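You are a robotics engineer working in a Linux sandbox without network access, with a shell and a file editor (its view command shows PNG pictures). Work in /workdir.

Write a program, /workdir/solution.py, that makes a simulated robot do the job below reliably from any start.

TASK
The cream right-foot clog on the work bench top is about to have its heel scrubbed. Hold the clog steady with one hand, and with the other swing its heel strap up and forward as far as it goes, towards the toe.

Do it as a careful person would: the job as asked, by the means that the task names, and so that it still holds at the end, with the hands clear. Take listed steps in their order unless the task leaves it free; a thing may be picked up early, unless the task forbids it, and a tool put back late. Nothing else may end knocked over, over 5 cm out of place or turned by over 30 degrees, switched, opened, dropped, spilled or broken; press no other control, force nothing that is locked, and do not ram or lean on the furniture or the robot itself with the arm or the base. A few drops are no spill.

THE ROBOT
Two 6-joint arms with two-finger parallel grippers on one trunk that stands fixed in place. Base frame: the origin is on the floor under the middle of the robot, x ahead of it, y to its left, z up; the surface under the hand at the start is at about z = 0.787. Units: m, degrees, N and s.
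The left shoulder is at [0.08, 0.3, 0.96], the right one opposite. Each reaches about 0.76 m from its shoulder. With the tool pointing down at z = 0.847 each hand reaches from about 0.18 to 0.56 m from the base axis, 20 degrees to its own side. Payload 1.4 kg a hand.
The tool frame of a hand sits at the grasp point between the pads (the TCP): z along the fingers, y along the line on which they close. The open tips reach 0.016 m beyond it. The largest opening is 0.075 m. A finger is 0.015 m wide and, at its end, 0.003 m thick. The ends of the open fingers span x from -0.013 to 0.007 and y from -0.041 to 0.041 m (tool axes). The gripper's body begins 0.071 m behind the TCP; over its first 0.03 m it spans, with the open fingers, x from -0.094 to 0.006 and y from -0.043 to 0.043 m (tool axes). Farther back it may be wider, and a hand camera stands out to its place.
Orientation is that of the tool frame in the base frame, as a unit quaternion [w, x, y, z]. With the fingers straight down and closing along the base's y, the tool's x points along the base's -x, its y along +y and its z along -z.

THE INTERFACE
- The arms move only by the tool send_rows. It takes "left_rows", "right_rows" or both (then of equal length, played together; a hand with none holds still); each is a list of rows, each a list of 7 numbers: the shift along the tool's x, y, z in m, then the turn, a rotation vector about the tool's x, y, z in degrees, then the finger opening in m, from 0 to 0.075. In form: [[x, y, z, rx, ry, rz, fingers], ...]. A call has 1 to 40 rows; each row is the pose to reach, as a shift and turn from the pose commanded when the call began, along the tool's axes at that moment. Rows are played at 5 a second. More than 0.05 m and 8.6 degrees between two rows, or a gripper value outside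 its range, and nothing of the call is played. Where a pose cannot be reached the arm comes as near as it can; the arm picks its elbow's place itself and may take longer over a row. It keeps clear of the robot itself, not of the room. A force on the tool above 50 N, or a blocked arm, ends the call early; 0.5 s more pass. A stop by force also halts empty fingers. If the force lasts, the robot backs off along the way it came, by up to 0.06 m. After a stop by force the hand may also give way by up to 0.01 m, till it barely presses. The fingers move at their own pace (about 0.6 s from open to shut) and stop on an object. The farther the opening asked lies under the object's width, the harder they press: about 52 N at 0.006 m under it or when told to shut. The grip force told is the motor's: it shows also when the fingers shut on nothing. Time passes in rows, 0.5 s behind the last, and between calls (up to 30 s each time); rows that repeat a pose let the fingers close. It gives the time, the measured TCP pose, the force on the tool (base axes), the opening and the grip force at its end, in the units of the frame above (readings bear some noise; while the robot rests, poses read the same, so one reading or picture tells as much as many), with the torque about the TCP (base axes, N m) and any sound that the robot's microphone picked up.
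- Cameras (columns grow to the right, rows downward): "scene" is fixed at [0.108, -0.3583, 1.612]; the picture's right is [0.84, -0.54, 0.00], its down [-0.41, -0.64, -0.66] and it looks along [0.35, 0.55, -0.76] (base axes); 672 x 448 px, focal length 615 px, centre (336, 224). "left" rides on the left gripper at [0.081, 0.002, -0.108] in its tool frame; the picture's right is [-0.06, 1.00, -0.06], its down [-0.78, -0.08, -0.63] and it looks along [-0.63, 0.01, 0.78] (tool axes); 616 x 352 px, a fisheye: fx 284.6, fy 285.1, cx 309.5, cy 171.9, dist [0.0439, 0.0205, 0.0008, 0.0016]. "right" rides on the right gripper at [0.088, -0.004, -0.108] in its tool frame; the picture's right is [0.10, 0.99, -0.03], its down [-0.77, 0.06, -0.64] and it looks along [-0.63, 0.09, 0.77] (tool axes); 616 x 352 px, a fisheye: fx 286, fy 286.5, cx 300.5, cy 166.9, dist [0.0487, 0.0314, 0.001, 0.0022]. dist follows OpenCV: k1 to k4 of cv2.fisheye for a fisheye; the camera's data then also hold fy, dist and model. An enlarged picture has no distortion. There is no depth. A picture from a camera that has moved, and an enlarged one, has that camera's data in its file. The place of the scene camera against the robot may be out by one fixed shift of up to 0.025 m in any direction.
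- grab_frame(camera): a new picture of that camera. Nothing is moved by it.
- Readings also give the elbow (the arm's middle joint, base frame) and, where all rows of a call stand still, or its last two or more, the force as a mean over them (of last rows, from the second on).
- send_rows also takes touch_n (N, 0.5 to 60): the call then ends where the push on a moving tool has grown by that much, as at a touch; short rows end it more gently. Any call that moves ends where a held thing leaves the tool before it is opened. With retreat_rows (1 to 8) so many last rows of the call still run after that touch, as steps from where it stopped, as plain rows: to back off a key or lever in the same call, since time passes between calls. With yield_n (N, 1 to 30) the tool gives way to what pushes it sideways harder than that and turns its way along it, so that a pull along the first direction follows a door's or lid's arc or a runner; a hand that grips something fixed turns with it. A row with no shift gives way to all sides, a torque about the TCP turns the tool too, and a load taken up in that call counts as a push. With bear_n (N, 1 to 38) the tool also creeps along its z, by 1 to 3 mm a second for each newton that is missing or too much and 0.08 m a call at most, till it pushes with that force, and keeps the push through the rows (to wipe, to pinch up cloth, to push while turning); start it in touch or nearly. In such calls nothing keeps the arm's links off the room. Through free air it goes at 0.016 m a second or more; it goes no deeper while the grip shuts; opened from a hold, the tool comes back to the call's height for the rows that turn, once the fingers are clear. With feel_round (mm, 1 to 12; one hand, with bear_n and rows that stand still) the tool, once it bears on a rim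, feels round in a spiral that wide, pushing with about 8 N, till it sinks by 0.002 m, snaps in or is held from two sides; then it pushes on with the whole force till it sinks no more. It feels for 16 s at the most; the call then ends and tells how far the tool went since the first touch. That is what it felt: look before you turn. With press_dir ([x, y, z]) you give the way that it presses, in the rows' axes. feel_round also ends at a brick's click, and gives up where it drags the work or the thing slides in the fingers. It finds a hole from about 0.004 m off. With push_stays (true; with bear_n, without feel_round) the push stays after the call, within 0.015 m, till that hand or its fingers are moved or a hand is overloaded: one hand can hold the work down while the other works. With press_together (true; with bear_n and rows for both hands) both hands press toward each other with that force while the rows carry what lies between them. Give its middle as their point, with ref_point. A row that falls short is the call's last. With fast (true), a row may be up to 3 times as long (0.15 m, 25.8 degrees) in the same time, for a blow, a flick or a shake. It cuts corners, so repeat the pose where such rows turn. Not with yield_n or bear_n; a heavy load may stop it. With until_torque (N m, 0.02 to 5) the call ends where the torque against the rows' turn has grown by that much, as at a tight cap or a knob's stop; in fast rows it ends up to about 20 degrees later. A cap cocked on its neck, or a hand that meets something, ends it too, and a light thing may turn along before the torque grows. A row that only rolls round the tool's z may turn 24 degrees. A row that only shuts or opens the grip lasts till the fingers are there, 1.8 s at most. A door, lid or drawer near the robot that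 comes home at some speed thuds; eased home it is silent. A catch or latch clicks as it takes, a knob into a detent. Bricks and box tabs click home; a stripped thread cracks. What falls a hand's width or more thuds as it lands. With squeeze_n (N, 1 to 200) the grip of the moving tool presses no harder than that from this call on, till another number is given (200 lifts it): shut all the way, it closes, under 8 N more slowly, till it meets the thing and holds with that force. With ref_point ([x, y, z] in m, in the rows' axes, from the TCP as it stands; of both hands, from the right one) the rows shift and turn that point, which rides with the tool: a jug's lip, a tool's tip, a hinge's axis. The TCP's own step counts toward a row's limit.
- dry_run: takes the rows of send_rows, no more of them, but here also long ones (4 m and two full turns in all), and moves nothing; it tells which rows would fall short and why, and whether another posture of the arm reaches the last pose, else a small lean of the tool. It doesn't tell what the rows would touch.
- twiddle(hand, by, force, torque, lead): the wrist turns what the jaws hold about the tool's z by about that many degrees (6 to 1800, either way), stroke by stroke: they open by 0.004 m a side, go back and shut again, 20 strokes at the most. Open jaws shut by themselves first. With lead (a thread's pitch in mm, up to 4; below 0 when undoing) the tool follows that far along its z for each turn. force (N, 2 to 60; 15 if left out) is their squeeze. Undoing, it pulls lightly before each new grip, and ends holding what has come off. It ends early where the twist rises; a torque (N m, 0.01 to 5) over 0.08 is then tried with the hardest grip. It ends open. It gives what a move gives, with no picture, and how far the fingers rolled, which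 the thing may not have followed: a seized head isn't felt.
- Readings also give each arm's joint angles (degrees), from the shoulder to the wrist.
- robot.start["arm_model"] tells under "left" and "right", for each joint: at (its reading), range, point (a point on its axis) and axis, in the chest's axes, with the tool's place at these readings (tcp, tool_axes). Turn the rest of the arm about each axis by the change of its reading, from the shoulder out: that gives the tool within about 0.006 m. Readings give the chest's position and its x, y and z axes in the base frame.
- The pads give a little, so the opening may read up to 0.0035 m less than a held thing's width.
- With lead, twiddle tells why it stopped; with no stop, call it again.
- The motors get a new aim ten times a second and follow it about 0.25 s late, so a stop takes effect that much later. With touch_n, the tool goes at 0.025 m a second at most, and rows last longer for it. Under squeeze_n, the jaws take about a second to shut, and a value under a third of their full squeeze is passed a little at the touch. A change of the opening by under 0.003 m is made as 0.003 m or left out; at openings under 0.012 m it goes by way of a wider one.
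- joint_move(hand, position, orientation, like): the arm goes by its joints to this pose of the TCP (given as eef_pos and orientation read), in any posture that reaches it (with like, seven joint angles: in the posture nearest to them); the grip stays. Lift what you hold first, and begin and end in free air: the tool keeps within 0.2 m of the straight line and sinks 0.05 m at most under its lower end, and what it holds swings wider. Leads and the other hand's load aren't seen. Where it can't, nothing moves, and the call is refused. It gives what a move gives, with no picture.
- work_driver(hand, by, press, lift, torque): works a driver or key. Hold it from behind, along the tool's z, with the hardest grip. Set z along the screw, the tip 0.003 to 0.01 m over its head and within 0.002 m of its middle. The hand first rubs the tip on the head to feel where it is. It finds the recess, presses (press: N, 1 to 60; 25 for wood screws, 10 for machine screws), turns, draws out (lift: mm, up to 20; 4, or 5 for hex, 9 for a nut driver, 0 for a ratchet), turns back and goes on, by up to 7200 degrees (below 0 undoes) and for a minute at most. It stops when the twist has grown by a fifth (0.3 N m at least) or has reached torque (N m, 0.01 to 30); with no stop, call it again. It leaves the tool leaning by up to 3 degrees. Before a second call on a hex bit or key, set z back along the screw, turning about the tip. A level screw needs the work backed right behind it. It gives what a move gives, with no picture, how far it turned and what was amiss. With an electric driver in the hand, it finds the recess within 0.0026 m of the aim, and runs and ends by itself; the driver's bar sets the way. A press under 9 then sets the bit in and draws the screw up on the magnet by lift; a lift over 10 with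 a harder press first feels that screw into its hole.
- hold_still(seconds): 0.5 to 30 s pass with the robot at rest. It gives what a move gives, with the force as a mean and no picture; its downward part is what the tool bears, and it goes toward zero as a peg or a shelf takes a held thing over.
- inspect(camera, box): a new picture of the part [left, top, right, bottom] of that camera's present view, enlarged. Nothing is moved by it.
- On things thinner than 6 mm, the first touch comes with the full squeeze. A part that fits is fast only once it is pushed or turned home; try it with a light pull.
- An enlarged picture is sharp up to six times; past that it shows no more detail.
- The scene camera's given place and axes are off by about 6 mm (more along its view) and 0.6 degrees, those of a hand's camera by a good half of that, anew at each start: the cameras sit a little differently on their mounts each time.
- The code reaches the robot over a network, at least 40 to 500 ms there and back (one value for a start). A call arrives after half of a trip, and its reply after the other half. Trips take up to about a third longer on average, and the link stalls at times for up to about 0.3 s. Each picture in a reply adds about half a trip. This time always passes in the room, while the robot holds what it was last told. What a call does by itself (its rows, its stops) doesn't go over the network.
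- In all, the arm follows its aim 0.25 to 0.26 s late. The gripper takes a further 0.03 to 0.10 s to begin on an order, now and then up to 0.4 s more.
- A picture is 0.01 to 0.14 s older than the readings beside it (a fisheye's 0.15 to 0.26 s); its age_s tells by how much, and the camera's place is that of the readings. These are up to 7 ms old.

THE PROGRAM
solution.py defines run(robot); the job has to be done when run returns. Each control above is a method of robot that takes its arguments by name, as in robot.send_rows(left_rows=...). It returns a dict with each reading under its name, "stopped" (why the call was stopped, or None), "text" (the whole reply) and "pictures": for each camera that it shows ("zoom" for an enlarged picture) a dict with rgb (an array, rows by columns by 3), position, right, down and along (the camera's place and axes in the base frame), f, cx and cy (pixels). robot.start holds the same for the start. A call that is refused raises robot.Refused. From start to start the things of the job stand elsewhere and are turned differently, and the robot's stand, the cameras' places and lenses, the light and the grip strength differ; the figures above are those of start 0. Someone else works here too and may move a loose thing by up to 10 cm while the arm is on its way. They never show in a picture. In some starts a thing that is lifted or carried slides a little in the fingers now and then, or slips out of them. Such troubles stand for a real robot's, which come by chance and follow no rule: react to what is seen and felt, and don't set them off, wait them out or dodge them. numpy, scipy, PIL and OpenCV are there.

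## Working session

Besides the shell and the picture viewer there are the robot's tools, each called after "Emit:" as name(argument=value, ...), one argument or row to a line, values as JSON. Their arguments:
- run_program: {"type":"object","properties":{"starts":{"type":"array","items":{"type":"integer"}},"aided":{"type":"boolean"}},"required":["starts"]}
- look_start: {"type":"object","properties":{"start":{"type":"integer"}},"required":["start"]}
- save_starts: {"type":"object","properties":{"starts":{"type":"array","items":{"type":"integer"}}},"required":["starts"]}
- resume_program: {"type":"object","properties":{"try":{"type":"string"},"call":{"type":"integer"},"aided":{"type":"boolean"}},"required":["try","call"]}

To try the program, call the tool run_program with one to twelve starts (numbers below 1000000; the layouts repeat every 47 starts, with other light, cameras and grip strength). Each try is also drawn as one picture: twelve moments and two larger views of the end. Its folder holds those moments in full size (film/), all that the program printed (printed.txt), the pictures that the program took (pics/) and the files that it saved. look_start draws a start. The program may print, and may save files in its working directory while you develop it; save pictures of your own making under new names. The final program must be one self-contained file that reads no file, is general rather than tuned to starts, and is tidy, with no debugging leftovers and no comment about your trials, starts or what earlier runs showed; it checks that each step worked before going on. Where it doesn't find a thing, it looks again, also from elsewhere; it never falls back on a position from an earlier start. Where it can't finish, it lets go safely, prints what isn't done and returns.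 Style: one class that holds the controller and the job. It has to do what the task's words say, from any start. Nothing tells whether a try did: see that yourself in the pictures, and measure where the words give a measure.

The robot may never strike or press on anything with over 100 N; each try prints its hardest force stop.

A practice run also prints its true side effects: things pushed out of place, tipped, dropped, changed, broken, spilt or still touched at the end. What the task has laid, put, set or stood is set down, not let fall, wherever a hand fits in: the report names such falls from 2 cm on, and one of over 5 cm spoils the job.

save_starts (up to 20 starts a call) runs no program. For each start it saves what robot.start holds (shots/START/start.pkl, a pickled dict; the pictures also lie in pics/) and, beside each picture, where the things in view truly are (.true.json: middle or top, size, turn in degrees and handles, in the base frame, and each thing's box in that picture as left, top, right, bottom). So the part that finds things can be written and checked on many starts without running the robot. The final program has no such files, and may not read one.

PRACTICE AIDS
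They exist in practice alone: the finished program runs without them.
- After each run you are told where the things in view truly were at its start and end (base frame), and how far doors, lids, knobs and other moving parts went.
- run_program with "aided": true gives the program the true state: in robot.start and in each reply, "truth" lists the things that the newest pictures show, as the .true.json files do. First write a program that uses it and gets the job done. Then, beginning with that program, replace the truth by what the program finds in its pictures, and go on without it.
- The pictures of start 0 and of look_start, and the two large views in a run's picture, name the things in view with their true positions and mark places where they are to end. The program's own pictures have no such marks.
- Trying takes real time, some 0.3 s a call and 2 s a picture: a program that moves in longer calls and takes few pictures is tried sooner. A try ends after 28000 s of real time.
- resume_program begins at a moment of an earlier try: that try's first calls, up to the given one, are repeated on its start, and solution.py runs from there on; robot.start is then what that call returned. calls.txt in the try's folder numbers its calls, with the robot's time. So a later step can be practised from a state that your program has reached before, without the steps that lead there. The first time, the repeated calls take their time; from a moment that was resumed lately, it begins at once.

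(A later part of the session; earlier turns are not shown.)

```bash
cd /workdir && ls . dev runs && cat dev/kin.py dev/base.py
```

```text
.:
dev
pics
runs
shots
solution.py
start0
tab.py

dev:
base.py
cal.py
e1.py
e2.py
e3.py
e4.py
e5.py
e6.py
e7.py
fit.pkl
fit0.py
fit1.py
kfit.py
kin.py
mont.py
shape.py
views.pkl

runs:
002_start1
005_start0
005_start106
005_start12
005_start141
005_start143
005_start153
005_start2
005_start47
005_start49
005_start59
005_start94
005_start96
006_start0
007_start0
007_start27
007_start30
008_start0
008_start47
009_start0
009_start47
010_start0
011_start0
011_start141
011_start94
012_start0
012_start141
013_start0
013_start141
import numpy as np
from scipy.spatial.transform import Rotation as Rot
UPPER, FORE, BEND, WRIST, HAND, CRANK = 0.264, 0.2522, np.radians(13.76), 0.0739, 0.1665, 0.044
LO=np.radians([-148,-88,2,-88,-88,-118]); HI=np.radians([148,118,175,88,88,118])
def ik(side,p,R):
    """p (...,3), R (...,3,3) columns tool axes -> q (...,6), stretch"""
    base=np.array([0.06,0.3*side,0.96])
    x,z=R[...,0],R[...,2]
    w=p-CRANK*x-HAND*z-base
    q1=np.arctan2(w[...,1],w[...,0]); c,s=np.cos(q1),np.sin(q1)
    zr=z[...,0]*c+z[...,1]*s; zn=-z[...,0]*s+z[...,1]*c
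    q5=np.arcsin(np.clip(zn,-1,1))
    pitch=np.arctan2(-zr,-z[...,2])+np.pi
    r=np.hypot(w[...,0],w[...,1])-0.02-WRIST*np.sin(pitch); h=w[...,2]-WRIST*np.cos(pitch)
    d=np.hypot(r,h)
    e=np.arccos(np.clip((d*d-UPPER**2-FORE**2)/(2*UPPER*FORE),-1,1))
    q2=np.arctan2(r,h)-np.arctan2(FORE*np.sin(e),UPPER+FORE*np.cos(e))
    q3=e+BEND; q4=pitch-q2-q3
    x0=np.stack([np.cos(pitch)*c,np.cos(pitch)*s,-np.sin(pitch)],-1)
    q6=np.arctan2((np.cross(x0,x)*z).sum(-1),(x0*x).sum(-1))
    return np.stack([q1,q2,q3,q4,q5,q6],-1),d
def quat(q): return Rot.from_quat([q[1],q[2],q[3],q[0]]).as_matrix()
def fk(side,q):
    q1,q2,q3,q4,q5,q6=q
    A=Rot.from_euler('z',q1).as_matrix(); pitch=q2+q3+q4
    d=lambda a:A@[np.sin(a),0,np.cos(a)]
    w=np.array([0.06,0.3*side,0.96])+A@[0.02,0,0]+UPPER*d(q2)+FORE*d(q2+q3-BEND)+WRIST*d(pitch)
    R=A@Rot.from_euler('YXZ',[pitch,-q5,q6]).as_matrix()
    return w+R@[CRANK,0,HAND],R
import numpy as np, pickle
from scipy.spatial.transform import Rotation as Rot
def unit(v): v=np.array(v,float); return v/np.linalg.norm(v)
def frame(z,x):
    z=unit(z); x=np.array(x,float); x=unit(x-(x@z)*z); return np.stack([x,np.cross(z,x),z],1)
SIDE={'left':1,'right':-1}
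class B:
    def __init__(s,robot):
        s.robot=robot; s.r=robot.start; s.gap={h:min(0.075,max(0,s.r[h+'_finger_gap'])) for h in SIDE}; s.log=[]
    def pose(s,h): return np.array(s.r[h+'_eef_pos']),quat(s.r[h+'_orientation'])
    def rows(s,h,way,step=0.03,turn=7,gap=None):
        p0,R0=s.pose(h); pa,Ra=p0,R0; out=[]
        if gap is not None: s.gap[h]=gap
        for p,R in way:
            p=np.array(p,float)
            rv=Rot.from_matrix(Ra.T@R).as_rotvec()
            n=max(1,int(np.ceil(max(np.linalg.norm(p-pa)/step,np.degrees(np.linalg.norm(rv))/turn))))
            for i in range(1,n+1):
                pi=pa+(p-pa)*i/n; Ri=Ra@Rot.from_rotvec(rv*i/n).as_matrix()
                out.append([*(R0.T@(pi-p0)),*Rot.from_matrix(R0.T@Ri).as_rotvec(degrees=True),s.gap[h]])
            pa,Ra=p,R
        return [[float(v) for v in r] for r in out]
    def go(s,h,way,step=0.03,turn=7,gap=None,**k):
        s.r=s.robot.send_rows(**{h+'_rows':s.rows(h,way,step,turn,gap)},**k)
        p,R=s.pose(h)
        print('t%.1f'%s.r['time_s'],h,'err',np.round((p-way[-1][0])*1000,1),np.round(Rot.from_matrix(R@way[-1][1].T).as_rotvec(degrees=True),1),'F',s.r[h+'_wrist_force'],'gap',s.r[h+'_finger_gap'],s.r['stopped'] or '',s.tr())
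        return s.r
    def tr(s,r=None):
        t={x['name']:x for x in (r or s.r).get('truth',[])}
        if 'clog' in t and 'right heel strap' in t: return (t['clog']['centre'],t['clog']['yaw'],t['clog']['tilt'],t['right heel strap']['now'])
    def zoom(s,P,half,cam='scene'):
        p=s.robot.start['pictures']['scene'] if 'scene' in s.robot.start['pictures'] else s.robot.grab_frame(camera='scene')['pictures']['scene']
        d=np.array(P)-p['position']
        z=d@p['along']; u=p['cx']+p['f']*(d@p['right'])/z; v=p['cy']+p['f']*(d@p['down'])/z
        h=half*p['f']/z
        box=[int(max(0,u-1.5*h)),int(max(0,v-h)),int(min(672,u+1.5*h)),int(min(448,v+h))]
        r=s.robot.inspect(camera='scene',box=box)
        s.log.append(({k:v for k,v in s.r.items() if k!='pictures'},r['pictures']['zoom'],'scene'))
        return r
    def grab(s,cam):
        r=s.robot.grab_frame(camera=cam)
        s.log.append(({k:v for k,v in s.r.items() if k!='pictures'},r['pictures'][cam],cam))
        return r
    def save(s): pickle.dump((s.robot.start.get('truth'),s.log),open('log.pkl','wb'))
class A(B):
    """absolute commands"""
    def __init__(s,robot):
        super().__init__(robot); s.cmd={}; s.data=[]
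    def jm(s,h,p,R):
        q=Rot.from_matrix(R).as_quat()
        s.r=s.robot.joint_move(hand=h,position=[float(v) for v in p],orientation=[float(v) for v in q[[3,0,1,2]]]); s.cmd[h]=(np.array(p),R)
        s.data.append((h,s.cmd[h],s.r))
    def to(s,h,way,step=0.03,gap=None,quiet=False,**k):
        f=s.pose; s.pose=lambda h:s.cmd[h]; rows=s.rows(h,way,step,7,gap); s.pose=f
        s.r=s.robot.send_rows(**{h+'_rows':rows+rows[-1:]*3},**k); s.cmd[h]=(np.array(way[-1][0]),way[-1][1]); s.data.append((h,s.cmd[h],s.r))
        p,R=s.pose(h)
        if not quiet: print(h[0],np.round((p-way[-1][0])*1000),np.round(Rot.from_matrix(R@way[-1][1].T).as_rotvec(degrees=True),1),'F',np.round(s.r.get(h+'_mean force',0),1),s.r['stopped'] or '',s.tr())
    def save(s): pickle.dump((s.robot.start.get('truth'),s.log),open('log.pkl','wb')); pickle.dump(s.data,open('data.pkl','wb'))
def jac(sd,q):
    p,R=fk(sd,q); J=np.zeros((6,6))
    for i in range(6):
        p2,R2=fk(sd,q+1e-5*np.eye(6)[i]); J[:,i]=np.r_[p2-p,Rot.from_matrix(R2@R.T).as_rotvec()]/1e-5
    return J
KP=np.array([80,80,80,10,10,10.])
def lean(sd,p,R,F):
    q=ik(sd,p,R)[0]; return fk(sd,q+jac(sd,q).T@np.r_[F,np.cross(0.014*R[:,2],F)]/KP)
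```

```bash
cd /workdir && cat dev/shape.py dev/e7.py tab.py
```

```text
import numpy as np, cv2, pickle, json
from scipy.interpolate import CubicSpline, PchipInterpolator
from scipy.spatial.transform import Rotation as Rot
P0=dict(
 w=[0,17,31,39,42,46,51,50,40,22,0], yc=[0]*11, zb=[5,4,2,0,0,0,0,3,11,18,21],
 zr=[52,52,50,45,42,40,36,34,33,34,34],   # rim height of the sole/heel cup
 wb=[0.93],wt=[1.0],
 zt=[99,97,89,78,64,48,34], n=[2.8,2.8,2.6,2.4,2.3,2.2,2.2], wd=[1,1,1,1,1,1,1],
 collar=[-45,-31,-25,-22,-20],
 sr=[49,54,70,90,101,105,101,90,70,54,49], sw=[8.5,9.5,12], piv=[-25.3,54.7],
 slots=[[12,17,0.75,8],[34,17,0.75,8],[56,17,.75,7],[78,16,.75,5],[12,-17,-.75,8],[34,-17,-.75,8],[56,-17,-.75,7],[78,-16,-.75,5]], slw=[2.8])
P0={k:np.array(v,float) for k,v in P0.items()}
H=131.5
TK=np.linspace(0,np.pi,11)
SA=np.radians([-90,-62,-40,-24,-11,0,11,24,40,62,90])
def sp(v,t,k=TK): return CubicSpline(k,v)(t)
def dome(P,t,a):
    w,yc,zr=sp(P['w'],t),sp(P['yc'],t),sp(P['zr'],t)
    zt,n,wd=[sp(P[k],t,TK[4:]) for k in ('zt','n','wd')]
    r=(np.abs(np.cos(a))**n+np.abs(np.sin(a))**n)**(-1/n)
    return np.stack([-H*np.cos(t)+0*a,yc+w*wd*r*np.cos(a),zr+(zt-zr)*r*np.sin(a)],-1)
def top(P,x,y):
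    t=np.arccos(-x/H); w,yc,zr=sp(P['w'],t),sp(P['yc'],t),sp(P['zr'],t)
    zt,n,wd=[sp(P[k],t,TK[4:]) for k in ('zt','n','wd')]
    return zr+(zt-zr)*np.clip(1-np.abs((y-yc)/(w*wd))**n,0,1)**(1/n)
def grids(P,ang=22):
    t=np.linspace(0,np.pi,31)
    w,yc,zb,zr=[sp(P[k],t) for k in ('w','yc','zb','zr')]; x=-H*np.cos(t)
    ring=[(P['wb'][0],0),(1,.3),(1,.6),(P['wt'][0],1)]
    ring=ring+[(-a,b) for a,b in ring[::-1]]
    sole=np.stack([np.stack([x*(1-(1-abs(a))*0.3),yc+a*w,zb+b*(zr-zb)],-1) for a,b in ring],1)
    a=np.linspace(0,np.pi,21)[None]
    xc=CubicSpline([0,.25,.5,.75,1],P['collar'])(np.sin(a))
    t0=np.arccos(-xc/H); u=np.linspace(0,1,17)[:,None]
    d=dome(P,t0+(np.pi-t0)*u,a)
    sa=np.interp(np.linspace(0,10,31),np.arange(11),SA); r=sp(P['sr'],sa,SA)
    c=np.stack([-r*np.cos(sa),r*np.sin(sa),0*r],-1)
    hw=CubicSpline([0,50,105],P['sw'])(-c[:,0])
    tg=np.gradient(c,axis=0); nn=np.stack([-tg[:,1],tg[:,0],0*r],-1); nn/=np.linalg.norm(nn,axis=1)[:,None]
    st=np.stack([c+nn*1.8*a+hw[:,None]*b*np.array([0,0,1]) for a,b in ((1,-1),(1,1),(-1,1),(-1,-1))],1)
    st=st@Rot.from_euler('y',ang,degrees=True).as_matrix().T+[P['piv'][0],0,P['piv'][1]]
    return [sole,d,st]
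def topo(gs):
    Q=[];o=0;part=[]
    for k,g in enumerate(gs):
        n,m=g.shape[:2]; I=o+np.arange(n*m).reshape(n,m); J=np.roll(I,-1,1)
        Q.append(np.stack([I[:-1],I[1:],J[1:],J[:-1]],-1).reshape(-1,4)); o+=n*m; part+=[k]*(n*m)
    Q=np.concatenate(Q)
    E={}
    for f,q in enumerate(Q):
        for i in range(4): E.setdefault(tuple(sorted((q[i],q[(i+1)%4]))),[]).append(f)
    return Q,np.array([[*k,v[0],v[-1]] for k,v in E.items()]),np.array(part)
Q,E,PART=topo(grids(P0))
def slotpts(P):
    s=P['slots']; d=np.stack([-np.cos(s[:,2]),np.sin(s[:,2])],-1); n=np.stack([-d[:,1],d[:,0]],-1)
    out=[];inn=[]
    for a,nd,nn in ((1,1,0),(-1,-1,0),(.6,0,1),(-.6,0,1),(.6,0,-1),(-.6,0,-1)):
        c=s[:,:2]+d*s[:,3:]*a; o=d*nd+n*nn; e=c+o*P['slw'][0]; tg=np.stack([-o[:,1],o[:,0]],-1)
        f=lambda e: np.c_[e,top(P,e[:,0],e[:,1])]
        out.append(f(e-tg*.5)); inn.append(f(e+tg*.5))
    return np.concatenate(out),np.concatenate(inn)
def verts(P,ang=22):
    return np.concatenate([g.reshape(-1,3) for g in grids(P,ang)]+list(slotpts(P)))
NV=len(PART); NS=48
class View:
    def __init__(s,pic):
        s.pic=pic; s.rgb=pic['rgb']; s.h,s.w=s.rgb.shape[:2]
        s.R=np.stack([pic['right'],pic['down'],pic['along']]); u,_,v=np.linalg.svd(s.R); s.R=u@v
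        s.pos=np.array(pic['position'])
        l=np.log(cv2.GaussianBlur(s.rgb.astype(np.float32),(0,0),0.7)+6)
        s.Y=0.35*l[...,0]+0.65*l[...,1]-l[...,2]; s.L=l.mean(-1)
    def proj(s,X):
        p=s.pic
        if p.get('model')=='fisheye':
            r=np.hypot(X[...,0],X[...,1])+1e-9; th=np.arctan2(r,X[...,2]); k=p['dist']; t2=th*th
            m=th*(1+t2*(k[0]+t2*(k[1]+t2*(k[2]+t2*k[3]))))/r
        else: m=1/X[...,2]
        return np.stack([p['cx']+p['f']*m*X[...,0],p['cy']+p.get('fy',p['f'])*m*X[...,1]],-1)
def samp(I,uv): return cv2.remap(I,uv[...,0].astype(np.float32),uv[...,1].astype(np.float32),cv2.INTER_LINEAR,borderMode=cv2.BORDER_REPLICATE)
def contour(v,V,R,t):
    uv=v.proj(V@R.T+t); q=uv[Q]
    d1=q[:,2]-q[:,0]; d2=q[:,3]-q[:,1]; fr=(d1[:,0]*d2[:,1]-d1[:,1]*d2[:,0])>0
    mask=np.zeros((v.h*2,v.w*2),np.uint8)
    for p in np.round(q*32).astype(np.int32): cv2.fillConvexPoly(mask,p,1,8,4)
    e=E[(fr[E[:,2]]!=fr[E[:,3]])|(E[:,2]==E[:,3])]
    a,b=uv[e[:,0]],uv[e[:,1]]; m=(a+b)/2; d=b-a; ln=np.linalg.norm(d,axis=1)+1e-9; n=np.stack([d[:,1],-d[:,0]],-1)/ln[:,None]
    def at(p):
        p=np.round(p*2).astype(int); return mask[np.clip(p[:,1],0,2*v.h-1),np.clip(p[:,0],0,2*v.w-1)].astype(int)
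    s=at(m-n*1.1)-at(m+n*1.1); ok=(s!=0)&(ln>1)
    e=e[ok,:2];n=n[ok]*s[ok,None];m=m[ok]; kind=np.zeros(len(e),int)
    i=NV+np.arange(NS); j=i+NS; d=uv[j]-uv[i]; ns=np.stack([d[:,1],-d[:,0]],-1); ns/=np.linalg.norm(ns,axis=1)[:,None]
    S=((V[i]+V[j])/2).reshape(6,8,3); N=np.cross(S[0]-S[1],S[2]+S[3]-S[4]-S[5]); N/=np.linalg.norm(N,axis=1)[:,None]
    c=-R.T@t-S.mean(0); vis=np.tile((N*c).sum(1)/np.linalg.norm(c,axis=1)>0.4,6)
    e=np.r_[e,np.c_[i,j][vis]]; n=np.r_[n,-ns[vis]]; m=np.r_[m,((uv[i]+uv[j])/2)[vis]]; kind=np.r_[kind,np.ones(vis.sum(),int)]
    ok=(m[:,0]>3)&(m[:,0]<v.w-4)&(m[:,1]>3)&(m[:,1]<v.h-4)
    return e[ok],m[ok],n[ok],kind[ok],mask
def search(v,m,n,kind,rng):
    d=np.arange(-rng-2,rng+2.01,0.5); tg=np.stack([-n[:,1],n[:,0]],-1)
    Y=0;L=0
    for o in (-1,0,1):
        uv=m[:,None]+n[:,None]*d[None,:,None]+tg[:,None]*o*np.where(kind==0,1.5,.5)[:,None,None]
        Y=Y+samp(v.Y,uv)/3; L=L+samp(v.L,uv)/3
    I=np.exp(L)
    sy=((Y[:,:-8]+Y[:,1:-7]+Y[:,2:-6]+Y[:,3:-5])-(Y[:,5:-3]+Y[:,6:-2]+Y[:,7:-1]+Y[:,8:]))/4
    sl=(I[:,6:-2]-I[:,2:-6])/I.mean(1,keepdims=True)
    sc=np.where(kind[:,None]==0,sy+0.25*np.abs(sl)*np.clip(sy/0.04+0.3,0,1),0.3*sl+0.3*sy)
    d=d[4:-4]; k=np.argmax(sc*(1-0.4*(d/rng)**2),1); ok=(k>0)&(k<len(d)-1); k=np.clip(k,1,len(d)-2); r=np.arange(len(k))
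    a,b,c=sc[r,k-1],sc[r,k],sc[r,k+1]
    return d[k]+0.5*np.clip(0.5*(a-c)/np.minimum(a-2*b+c,-1e-6),-1,1), np.clip((b-0.03)/0.07,0,1)*ok
def posejac(v,X,n,R,t):
    Xc=X@R.T+t; u0=v.proj(Xc); G=np.stack([((v.proj(Xc+e*0.1)-u0)*n).sum(1)/0.1 for e in np.eye(3)],1)
    return np.c_[np.cross(Xc-(R@[0,0,50]+t),G),G],G
def upd(R,t,x):
    c=R@[0,0,50]+t; R2=Rot.from_rotvec(x[:3]).as_matrix()@R
    return R2,c+x[3:6]-R2@[0,0,50]
def refine(v,V,R,t,R0,sig,rngs=(16,12,8,6,4,4,3,3),slots=True):
    for rng in rngs:
        e,m,n,kind,_=contour(v,V,R,t)
        if len(e)<10: break
        d,w=search(v,m,n,kind,rng)
        if rng>6 or not slots: w=w*(kind==0)
        J,_=posejac(v,V[e].mean(1),n,R,t)
        x=np.zeros(6)
        for it in range(5):
            ww=w/(1+((d-J@x)/(0.25*rng))**2)/(0.3*rng)**2
            A=J.T@(J*ww[:,None])+np.diag([1/sig**2]*3+[1e-3]*3); b=J.T@(ww*d); b[:3]+=Rot.from_matrix(R0@R.T).as_rotvec()/sig**2
            x=np.linalg.solve(A,b)
        R,t=upd(R,t,x)
    return R,t,float(np.mean((w*(np.abs(d)<1.5))[kind==0]))
def draw(v,V,R,t,size=440):
    e,m,n,kind,mask=contour(v,V,R,t); uv=v.proj(V@R.T+t)
    lo,hi=uv.min(0)-8,uv.max(0)+8; k=size/(hi-lo).max(); 
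    g=(255*(v.rgb/255)**0.75).astype(np.uint8)
    im=cv2.warpAffine(g,np.array([[k,0,-k*lo[0]],[0,k,-k*lo[1]]]),(size,size),flags=cv2.INTER_CUBIC)
    for p,kk in zip(m,kind): cv2.circle(im,tuple(np.round((p-lo)*k*16).astype(int)),20,(255,0,0) if kk==0 else (0,255,255),-1,cv2.LINE_AA,4)
    return im
def init(v,truth,V):
    t={x['name']:x for x in truth}; c=t['clog']; s=c['size'][0]/263
    if 'right heel strap' in t: ax=t['right heel strap']['axis']; y2=np.degrees(np.arctan2(-ax[0],ax[1])); yaw=c['yaw']+((y2-c['yaw']+180)%360-180)/2
    else: yaw=c['yaw']
    Rw=Rot.from_euler('z',yaw,degrees=True).as_matrix(); o=np.array([*c['centre'][:2],c['foot_top_z'][0]])
    R=v.R@Rw; tt=v.R@(o-v.pos)/s; v.true=(R.copy(),tt.copy()); v.s=s
    for it in range(2):
        mask=contour(v,V,R,tt)[4][::2,::2].astype(np.float32)
        ring=cv2.dilate(mask,np.ones((31,31)))-mask
        bg=np.percentile(v.Y[ring>0],35); F=np.clip((v.Y-bg)/0.15,0,1)*(v.Y-bg<0.5)-0.5
        k=70; sc=cv2.matchTemplate(np.pad(F.astype(np.float32),k),mask,cv2.TM_CCORR); iy,ix=np.unravel_index(sc.argmax(),sc.shape)
        cc=R@[0,0,50]+tt; u0=v.proj(cc); J=np.stack([(v.proj(cc+np.cross(e,cc)*1e-3)-u0)/1e-3 for e in np.eye(3)],1)
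        dR=Rot.from_rotvec(np.linalg.pinv(J)@[ix-k,iy-k]).as_matrix()
        if v.pic.get('model'): R=dR@R; tt=dR@tt
        else: tt=tt+dR@cc-cc
    return R,tt
def run(robot):
    b=A(robot)
    def tru():
        t={x['name']:x for x in b.r['truth']}
        o=np.array([*t['clog']['centre'][:2],t['clog']['foot_top_z'][0]]); C=Rot.from_euler('z',t['clog']['yaw'],degrees=True).as_matrix()
        return o,C,t['right heel strap']['now'],np.array(t['right heel strap']['handles'][0])
    o,C,_,_=tru()
    W=lambda p:o+C@p
    R=frame([0.35,-0.93,-0.15],[-0.93,-0.35,0.0])
    at=lambda back:W([-0.112,0.022,0.066])-back*R[:,2]-[0.002,0.004,-0.004]
    b.go('left',[(b.pose('left')[0]+[0,0,.07],b.pose('left')[1])],gap=0)
    b.jm('left',at(0.08)+[0,0.05,0.08],R)
    b.to('left',[(at(0.05),R)],quiet=True); b.to('left',[(at(0.0),R)],step=.01,quiet=True)
    for g in np.arange(0.015,0.046,0.01):
        b.to('left',[(at(0)+[0,0,max(0,g-0.02)/2-.005],R)],gap=min(0.075,float(g)),quiet=True)
        g1=b.r['left_finger_gap']; b.r=robot.hold_still(seconds=3)
        print(round(g,3),g1,b.r['left_finger_gap'],b.tr())
    b.to('left',[(at(0)+[0,0,0.012],R)],gap=0,quiet=True)
    b.to('left',[(at(0.06)+[0,0,0.012],R),(at(0.06)+[0,0,0.1],R)],quiet=True)
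    h=tru()[3]-[0.003,0.004,-0.004]
    R=frame([0,-0.17,-1],[0,1,0])
    p=h-0.012*R[:,2]
    b.to('left',[(p+[0,0,0.04],R)],gap=0.04,quiet=True); b.to('left',[(p,R)],step=.01)
    for g in (.03,.024,.020,.016,.013,.01,.005,0):
        b.to('left',[(p,R)],gap=g,quiet=True); print(g,b.r['left_finger_gap'],b.r['left_grip_force'],b.tr())
    b.grab('left'); b.zoom(W([0,0,0.08]),0.14)
    a0=tru()[2]
    for f in range(4,44,4):
        p,R=b.pose('left')
        print(f,end=' '); b.to('left',[lean(1,p,R,np.array([0,0,-f]))],step=0.006); print('   z',b.r['left_eef_pos'],b.r['left_finger_gap'])
        if tru()[2]<a0-10: break
    b.grab('left'); b.zoom(W([0,0,0.08]),0.14)
    b.save()
import json,pickle,sys,os,numpy as np
ss=sorted(int(s) for s in os.listdir('shots'))
for s in ss:
    th={}
    for c in ['scene','left','right']:
        for t in json.load(open(f'shots/{s}/pics/000_{c}.true.json'))['things']: th.setdefault(t['name'],t)
    d=pickle.load(open(f'shots/{s}/start.pkl','rb'))
    c=th['clog'];h=th['right heel strap']
    y=np.radians(c['yaw']);ax=np.array(h['axis']); y=np.arctan2(-ax[0],ax[1])
    R=np.array([[np.cos(y),np.sin(y),0],[-np.sin(y),np.cos(y),0],[0,0,1]])
    o=np.array(c['centre']);o[2]=c['foot_top_z'][0]
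    print(s,c['centre'][:2],c['foot_top_z'][0],c['size'],c['yaw'],'now',h['now'],h['shut_open'],'piv',np.round(R@(h['pivot']-o)/c['size'][0],3),'h',np.round(R@(np.array(h['handles'][0])-h['pivot'])/c['size'][0],3),np.round(d['pictures']['scene']['position'],2),d['pictures']['scene']['f'], 'z0 %.3f'%(d['left_eef_pos'][2]-o[2]))
```

View /workdir/start0/pics/000_scene.png

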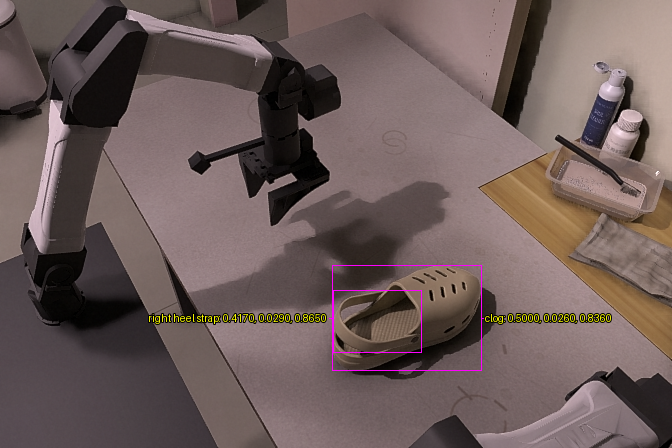

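```bash
cd /workdir && ls runs/013_start0 runs/013_start0/film runs/013_start0/pics && python3 tab.py | cut -c1-110 | head -47; cat shots/0/pics/000_scene.true.json | python3 -c "
import json,sys
d=json.load(sys.stdin)
for t in d['things']:
    if 'clog' in t['name'] or 'strap' in t['name']: print(t)
print([t['name'] for t in d['things']])"
```

```text
runs/013_start0:
calls.txt
data.pkl
film
film.png
log.pkl
pics
printed.txt
solution.py

runs/013_start0/film:
00_0s.png
01_7s.png
02_13s.png
03_18s.png
04_27s.png
05_35s.png
06_35s.png
07_40s.png
08_46s.png
09_53s.png
10_58s.png
11_60s.png

runs/013_start0/pics:
000_left.json
000_left.png
000_right.json
000_right.png
000_scene.json
000_scene.png
032_left.json
032_left.png
033_zoom.json
033_zoom.png
042_left.json
042_left.png
043_zoom.json
043_zoom.png
0 [0.5, 0.026] 0.787 [0.263, 0.104, 0.099] -4.0 now 22.0 [8.0, 135.0] piv [-0.095  0.001  0.209] h [-0.374  0.
1 [0.756, -0.116] 0.734 [0.234, 0.093, 0.088] -71.0 now 22.0 [8.0, 135.0] piv [-0.099  0.003  0.209] h [-0.368
2 [0.5, 0.025] 0.824 [0.263, 0.104, 0.099] 151.0 now 22.0 [8.0, 135.0] piv [-0.094  0.004  0.209] h [-0.373 -0
3 [0.456, -0.203] 0.627 [0.231, 0.091, 0.087] 100.0 now 22.0 [8.0, 135.0] piv [-0.096  0.004  0.208] h [-0.37 
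4 [0.407, -0.185] 0.703 [0.263, 0.104, 0.099] -27.0 now 22.0 [8.0, 135.0] piv [-0.094 -0.     0.209] h [-0.374
5 [0.44, 0.062] 0.726 [0.26, 0.103, 0.098] -68.0 now 22.0 [8.0, 135.0] piv [-0.095  0.001  0.208] h [-0.371  0
6 [0.607, 0.156] 0.764 [0.257, 0.102, 0.097] -43.0 now 22.0 [8.0, 135.0] piv [-0.096  0.001  0.206] h [-0.372 
7 [0.616, 0.131] 0.692 [0.257, 0.102, 0.097] 22.0 now 22.0 [8.0, 135.0] piv [-0.1    0.002  0.21 ] h [-0.369  
8 [0.665, 0.152] 0.65 [0.23, 0.091, 0.086] 99.0 now 22.0 [8.0, 135.0] piv [-0.097  0.002  0.209] h [-0.37  -0.
9 [0.495, -0.006] 0.774 [0.259, 0.103, 0.098] 0.0 now 22.0 [8.0, 135.0] piv [-0.097  0.004  0.208] h [-0.371  
10 [0.442, -0.086] 0.708 [0.234, 0.093, 0.088] -166.0 now 22.0 [8.0, 135.0] piv [-0.096  0.002  0.209] h [-0.3
11 [0.538, 0.054] 0.669 [0.239, 0.095, 0.09] -173.0 now 22.0 [8.0, 135.0] piv [-0.097  0.     0.205] h [-0.371
12 [0.461, 0.111] 0.759 [0.257, 0.102, 0.097] 138.0 now 22.0 [8.0, 135.0] piv [-0.096  0.002  0.21 ] h [-0.372
13 [0.613, 0.154] 0.729 [0.236, 0.094, 0.089] 146.0 now 22.0 [8.0, 135.0] piv [-0.098  0.001  0.208] h [-0.37 
14 [0.362, -0.111] 0.798 [0.263, 0.104, 0.099] 137.0 now 22.0 [8.0, 135.0] piv [-0.097  0.003  0.209] h [-0.37
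15 [0.432, 0.257] 0.729 [0.235, 0.093, 0.089] -15.0 now 22.0 [8.0, 135.0] piv [-0.094  0.005  0.209] h [-0.375
16 [0.593, -0.047] 0.722 [0.257, 0.102, 0.097] 139.0 now 22.0 [8.0, 135.0] piv [-0.097 -0.001  0.206] h [-0.37
17 [0.472, -0.096] 0.628 [0.231, 0.092, 0.087] -106.0 now 22.0 [8.0, 135.0] piv [-0.095  0.     0.208] h [-0.3
18 [0.411, -0.136] 0.721 [0.263, 0.104, 0.099] -120.0 now 22.0 [8.0, 135.0] piv [-0.097  0.001  0.205] h [-0.3
19 [0.671, -0.143] 0.734 [0.242, 0.096, 0.091] -113.0 now 22.0 [8.0, 135.0] piv [-0.094  0.     0.211] h [-0.3
20 [0.557, 0.084] 0.792 [0.263, 0.104, 0.099] 66.0 now 22.0 [8.0, 135.0] piv [-0.095  0.     0.209] h [-0.374 
21 [0.711, 0.011] 0.655 [0.242, 0.096, 0.091] 30.0 now 22.0 [8.0, 135.0] piv [-0.098  0.005  0.207] h [-0.371 
22 [0.553, -0.113] 0.694 [0.259, 0.103, 0.098] 110.0 now 22.0 [8.0, 135.0] piv [-0.098  0.002  0.208] h [-0.36
23 [0.451, -0.106] 0.825 [0.262, 0.104, 0.099] 17.0 now 22.0 [8.0, 135.0] piv [-0.099  0.002  0.206] h [-0.371
24 [0.415, -0.068] 0.782 [0.263, 0.104, 0.099] 33.0 now 22.0 [8.0, 135.0] piv [-0.094  0.002  0.205] h [-0.373
25 [0.462, -0.017] 0.667 [0.236, 0.093, 0.089] -47.0 now 22.0 [8.0, 135.0] piv [-0.096  0.003  0.208] h [-0.37
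26 [0.49, -0.225] 0.712 [0.261, 0.104, 0.098] 9.0 now 22.0 [8.0, 135.0] piv [-0.096  0.003  0.211] h [-0.372 -
27 [0.653, -0.061] 0.791 [0.257, 0.102, 0.097] -61.0 now 22.0 [8.0, 135.0] piv [-0.092  0.002  0.21 ] h [-0.37
28 [0.576, -0.155] 0.794 [0.262, 0.104, 0.099] 34.0 now 22.0 [8.0, 135.0] piv [-0.096  0.002  0.206] h [-0.371
29 [0.564, 0.022] 0.645 [0.239, 0.095, 0.09] 90.0 now 22.0 [8.0, 135.0] piv [-0.096 -0.     0.205] h [-0.372 -
30 [0.574, 0.123] 0.803 [0.26, 0.103, 0.098] -171.0 now 22.0 [8.0, 135.0] piv [-0.097 -0.001  0.208] h [-0.369
31 [0.493, 0.037] 0.715 [0.263, 0.104, 0.099] 60.0 now 22.0 [8.0, 135.0] piv [-0.097  0.001  0.209] h [-0.37  
32 [0.514, -0.333] 0.756 [0.242, 0.096, 0.091] 24.0 now 22.0 [8.0, 135.0] piv [-0.097  0.006  0.207] h [-0.372
33 [0.509, -0.135] 0.697 [0.263, 0.104, 0.099] 0.0 now 22.0 [8.0, 135.0] piv [-0.095  0.     0.205] h [-0.373 
34 [0.409, -0.228] 0.739 [0.263, 0.104, 0.099] 110.0 now 22.0 [8.0, 135.0] piv [-0.096  0.002  0.205] h [-0.37
35 [0.608, -0.032] 0.722 [0.259, 0.103, 0.097] -68.0 now 22.0 [8.0, 135.0] piv [-0.095  0.001  0.205] h [-0.37
36 [0.603, 0.154] 0.712 [0.238, 0.094, 0.089] 42.0 now 22.0 [8.0, 135.0] piv [-0.095  0.001  0.21 ] h [-0.375 
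37 [0.479, -0.18] 0.638 [0.23, 0.091, 0.087] -81.0 now 22.0 [8.0, 135.0] piv [-0.097  0.002  0.209] h [-0.37  
38 [0.55, -0.067] 0.66 [0.243, 0.096, 0.091] -150.0 now 22.0 [8.0, 135.0] piv [-0.094  0.002  0.21 ] h [-0.374
39 [0.545, -0.131] 0.7 [0.232, 0.092, 0.087] 166.0 now 22.0 [8.0, 135.0] piv [-0.098  0.001  0.207] h [-0.369 
40 [0.563, 0.044] 0.739 [0.243, 0.096, 0.091] 164.0 now 22.0 [8.0, 135.0] piv [-0.099  0.002  0.206] h [-0.367
41 [0.401, 0.07] 0.8 [0.263, 0.104, 0.099] -57.0 now 22.0 [8.0, 135.0] piv [-0.096 -0.     0.209] h [-0.371  0
42 [0.694, -0.008] 0.72 [0.26, 0.103, 0.098] 37.0 now 22.0 [8.0, 135.0] piv [-0.094  0.003  0.208] h [-0.371 -
43 [0.535, -0.163] 0.724 [0.241, 0.095, 0.09] 43.0 now 22.0 [8.0, 135.0] piv [-0.097  0.     0.207] h [-0.37  
44 [0.394, -0.154] 0.713 [0.241, 0.095, 0.09] -75.0 now 22.0 [8.0, 135.0] piv [-0.098  0.004  0.207] h [-0.369
45 [0.556, -0.146] 0.685 [0.242, 0.096, 0.091] -109.0 now 22.0 [8.0, 135.0] piv [-0.097  0.002  0.207] h [-0.3
46 [0.43, -0.062] 0.797 [0.263, 0.104, 0.099] -138.0 now 22.0 [8.0, 135.0] piv [-0.094  0.003  0.209] h [-0.37
{'name': 'clog', 'centre': [0.5, 0.026, 0.836], 'size': [0.263, 0.104, 0.099], 'yaw': -4.0, 'tilt': 0, 'foot_top_z': [0.787, 0.886], 'box': [332, 265, 481, 370]}
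{'name': 'right heel strap', 'centre': [0.417, 0.029, 0.865], 'handles': [[0.377, 0.035, 0.881]], 'moves': 'turns', 'axis': [0.07, 1.0, 0.0], 'pivot': [0.475, 0.028, 0.842], 'now': 22.0, 'shut_open': [8.0, 135.0], 'box': [333, 290, 421, 352]}
['clog', 'right heel strap', 'shoe brush']
```

View /workdir/runs/013_start0/pics/033_zoom.png

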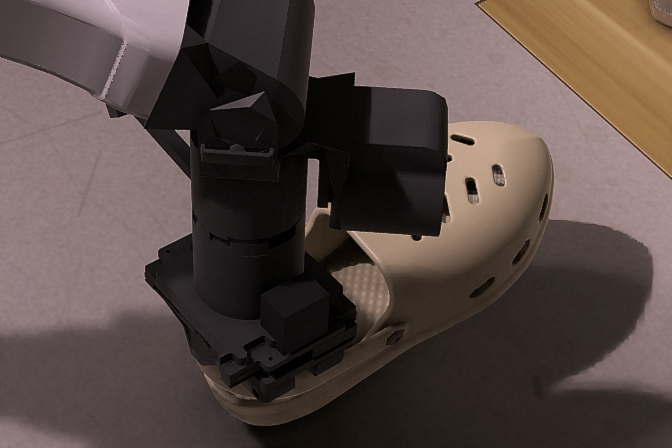

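View /workdir/runs/013_start0/film.png

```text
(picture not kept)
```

```bash
cd /workdir && cat dev/mont.py && python3 - <<'E'
import pickle,glob,sys,numpy as np,cv2
ims=[]
for f in sorted(glob.glob('runs/01[023]_*/log.pkl')):
    t,log=pickle.load(open(f,'rb'))
    for r,p,c in log:
        if c!='scene': ims.append(p['rgb']); print(f,c,r[c+'_finger_gap'])
ims=ims[:12]
while len(ims)%3: ims.append(ims[0]*0)
m=np.vstack([np.hstack(ims[i:i+3]) for i in range(0,len(ims),3)])
m=(255*(m/255)**0.7).astype(np.uint8)
cv2.imwrite('pics/m.png',cv2.resize(m[...,::-1],None,fx=.8,fy=.8,interpolation=cv2.INTER_AREA))
E
```

```text
import sys,pickle,numpy as np,cv2
from PIL import Image
def mont(ims,out,cols=2,gamma=1,scale=1):
    w=max(i.shape[1] for i in ims);h=max(i.shape[0] for i in ims)
    W=np.zeros((h*((len(ims)+cols-1)//cols),w*cols,3),np.uint8)
    for k,i in enumerate(ims):
        W[h*(k//cols):h*(k//cols)+i.shape[0],w*(k%cols):w*(k%cols)+i.shape[1]]=(255*(i/255)**gamma).astype(np.uint8) if i.ndim==3 else i[...,None]
    if scale!=1: W=cv2.resize(W,None,fx=scale,fy=scale,interpolation=cv2.INTER_AREA)
    Image.fromarray(W).save(out)
if __name__=='__main__':
    t,log=pickle.load(open(sys.argv[1]+'/log.pkl','rb'))
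    mont([l[1]['rgb'] for l in log],'pics/m.png',int(sys.argv[2]),float(sys.argv[3]),float(sys.argv[4]) if len(sys.argv)>4 else 1)
runs/010_start0/log.pkl left 0.0
runs/010_start0/log.pkl right 0.0
runs/010_start0/log.pkl left 0.0
runs/010_start0/log.pkl right 0.0
runs/012_start0/log.pkl left 0.0
runs/012_start0/log.pkl left 0.075
runs/012_start0/log.pkl left 0.0204
runs/012_start141/log.pkl left 0.0
runs/012_start141/log.pkl left 0.0749
runs/012_start141/log.pkl left 0.0198
runs/013_start0/log.pkl left 0.0042
runs/013_start0/log.pkl left 0.0045
runs/013_start141/log.pkl left 0.0068
runs/013_start141/log.pkl left 0.0043
```

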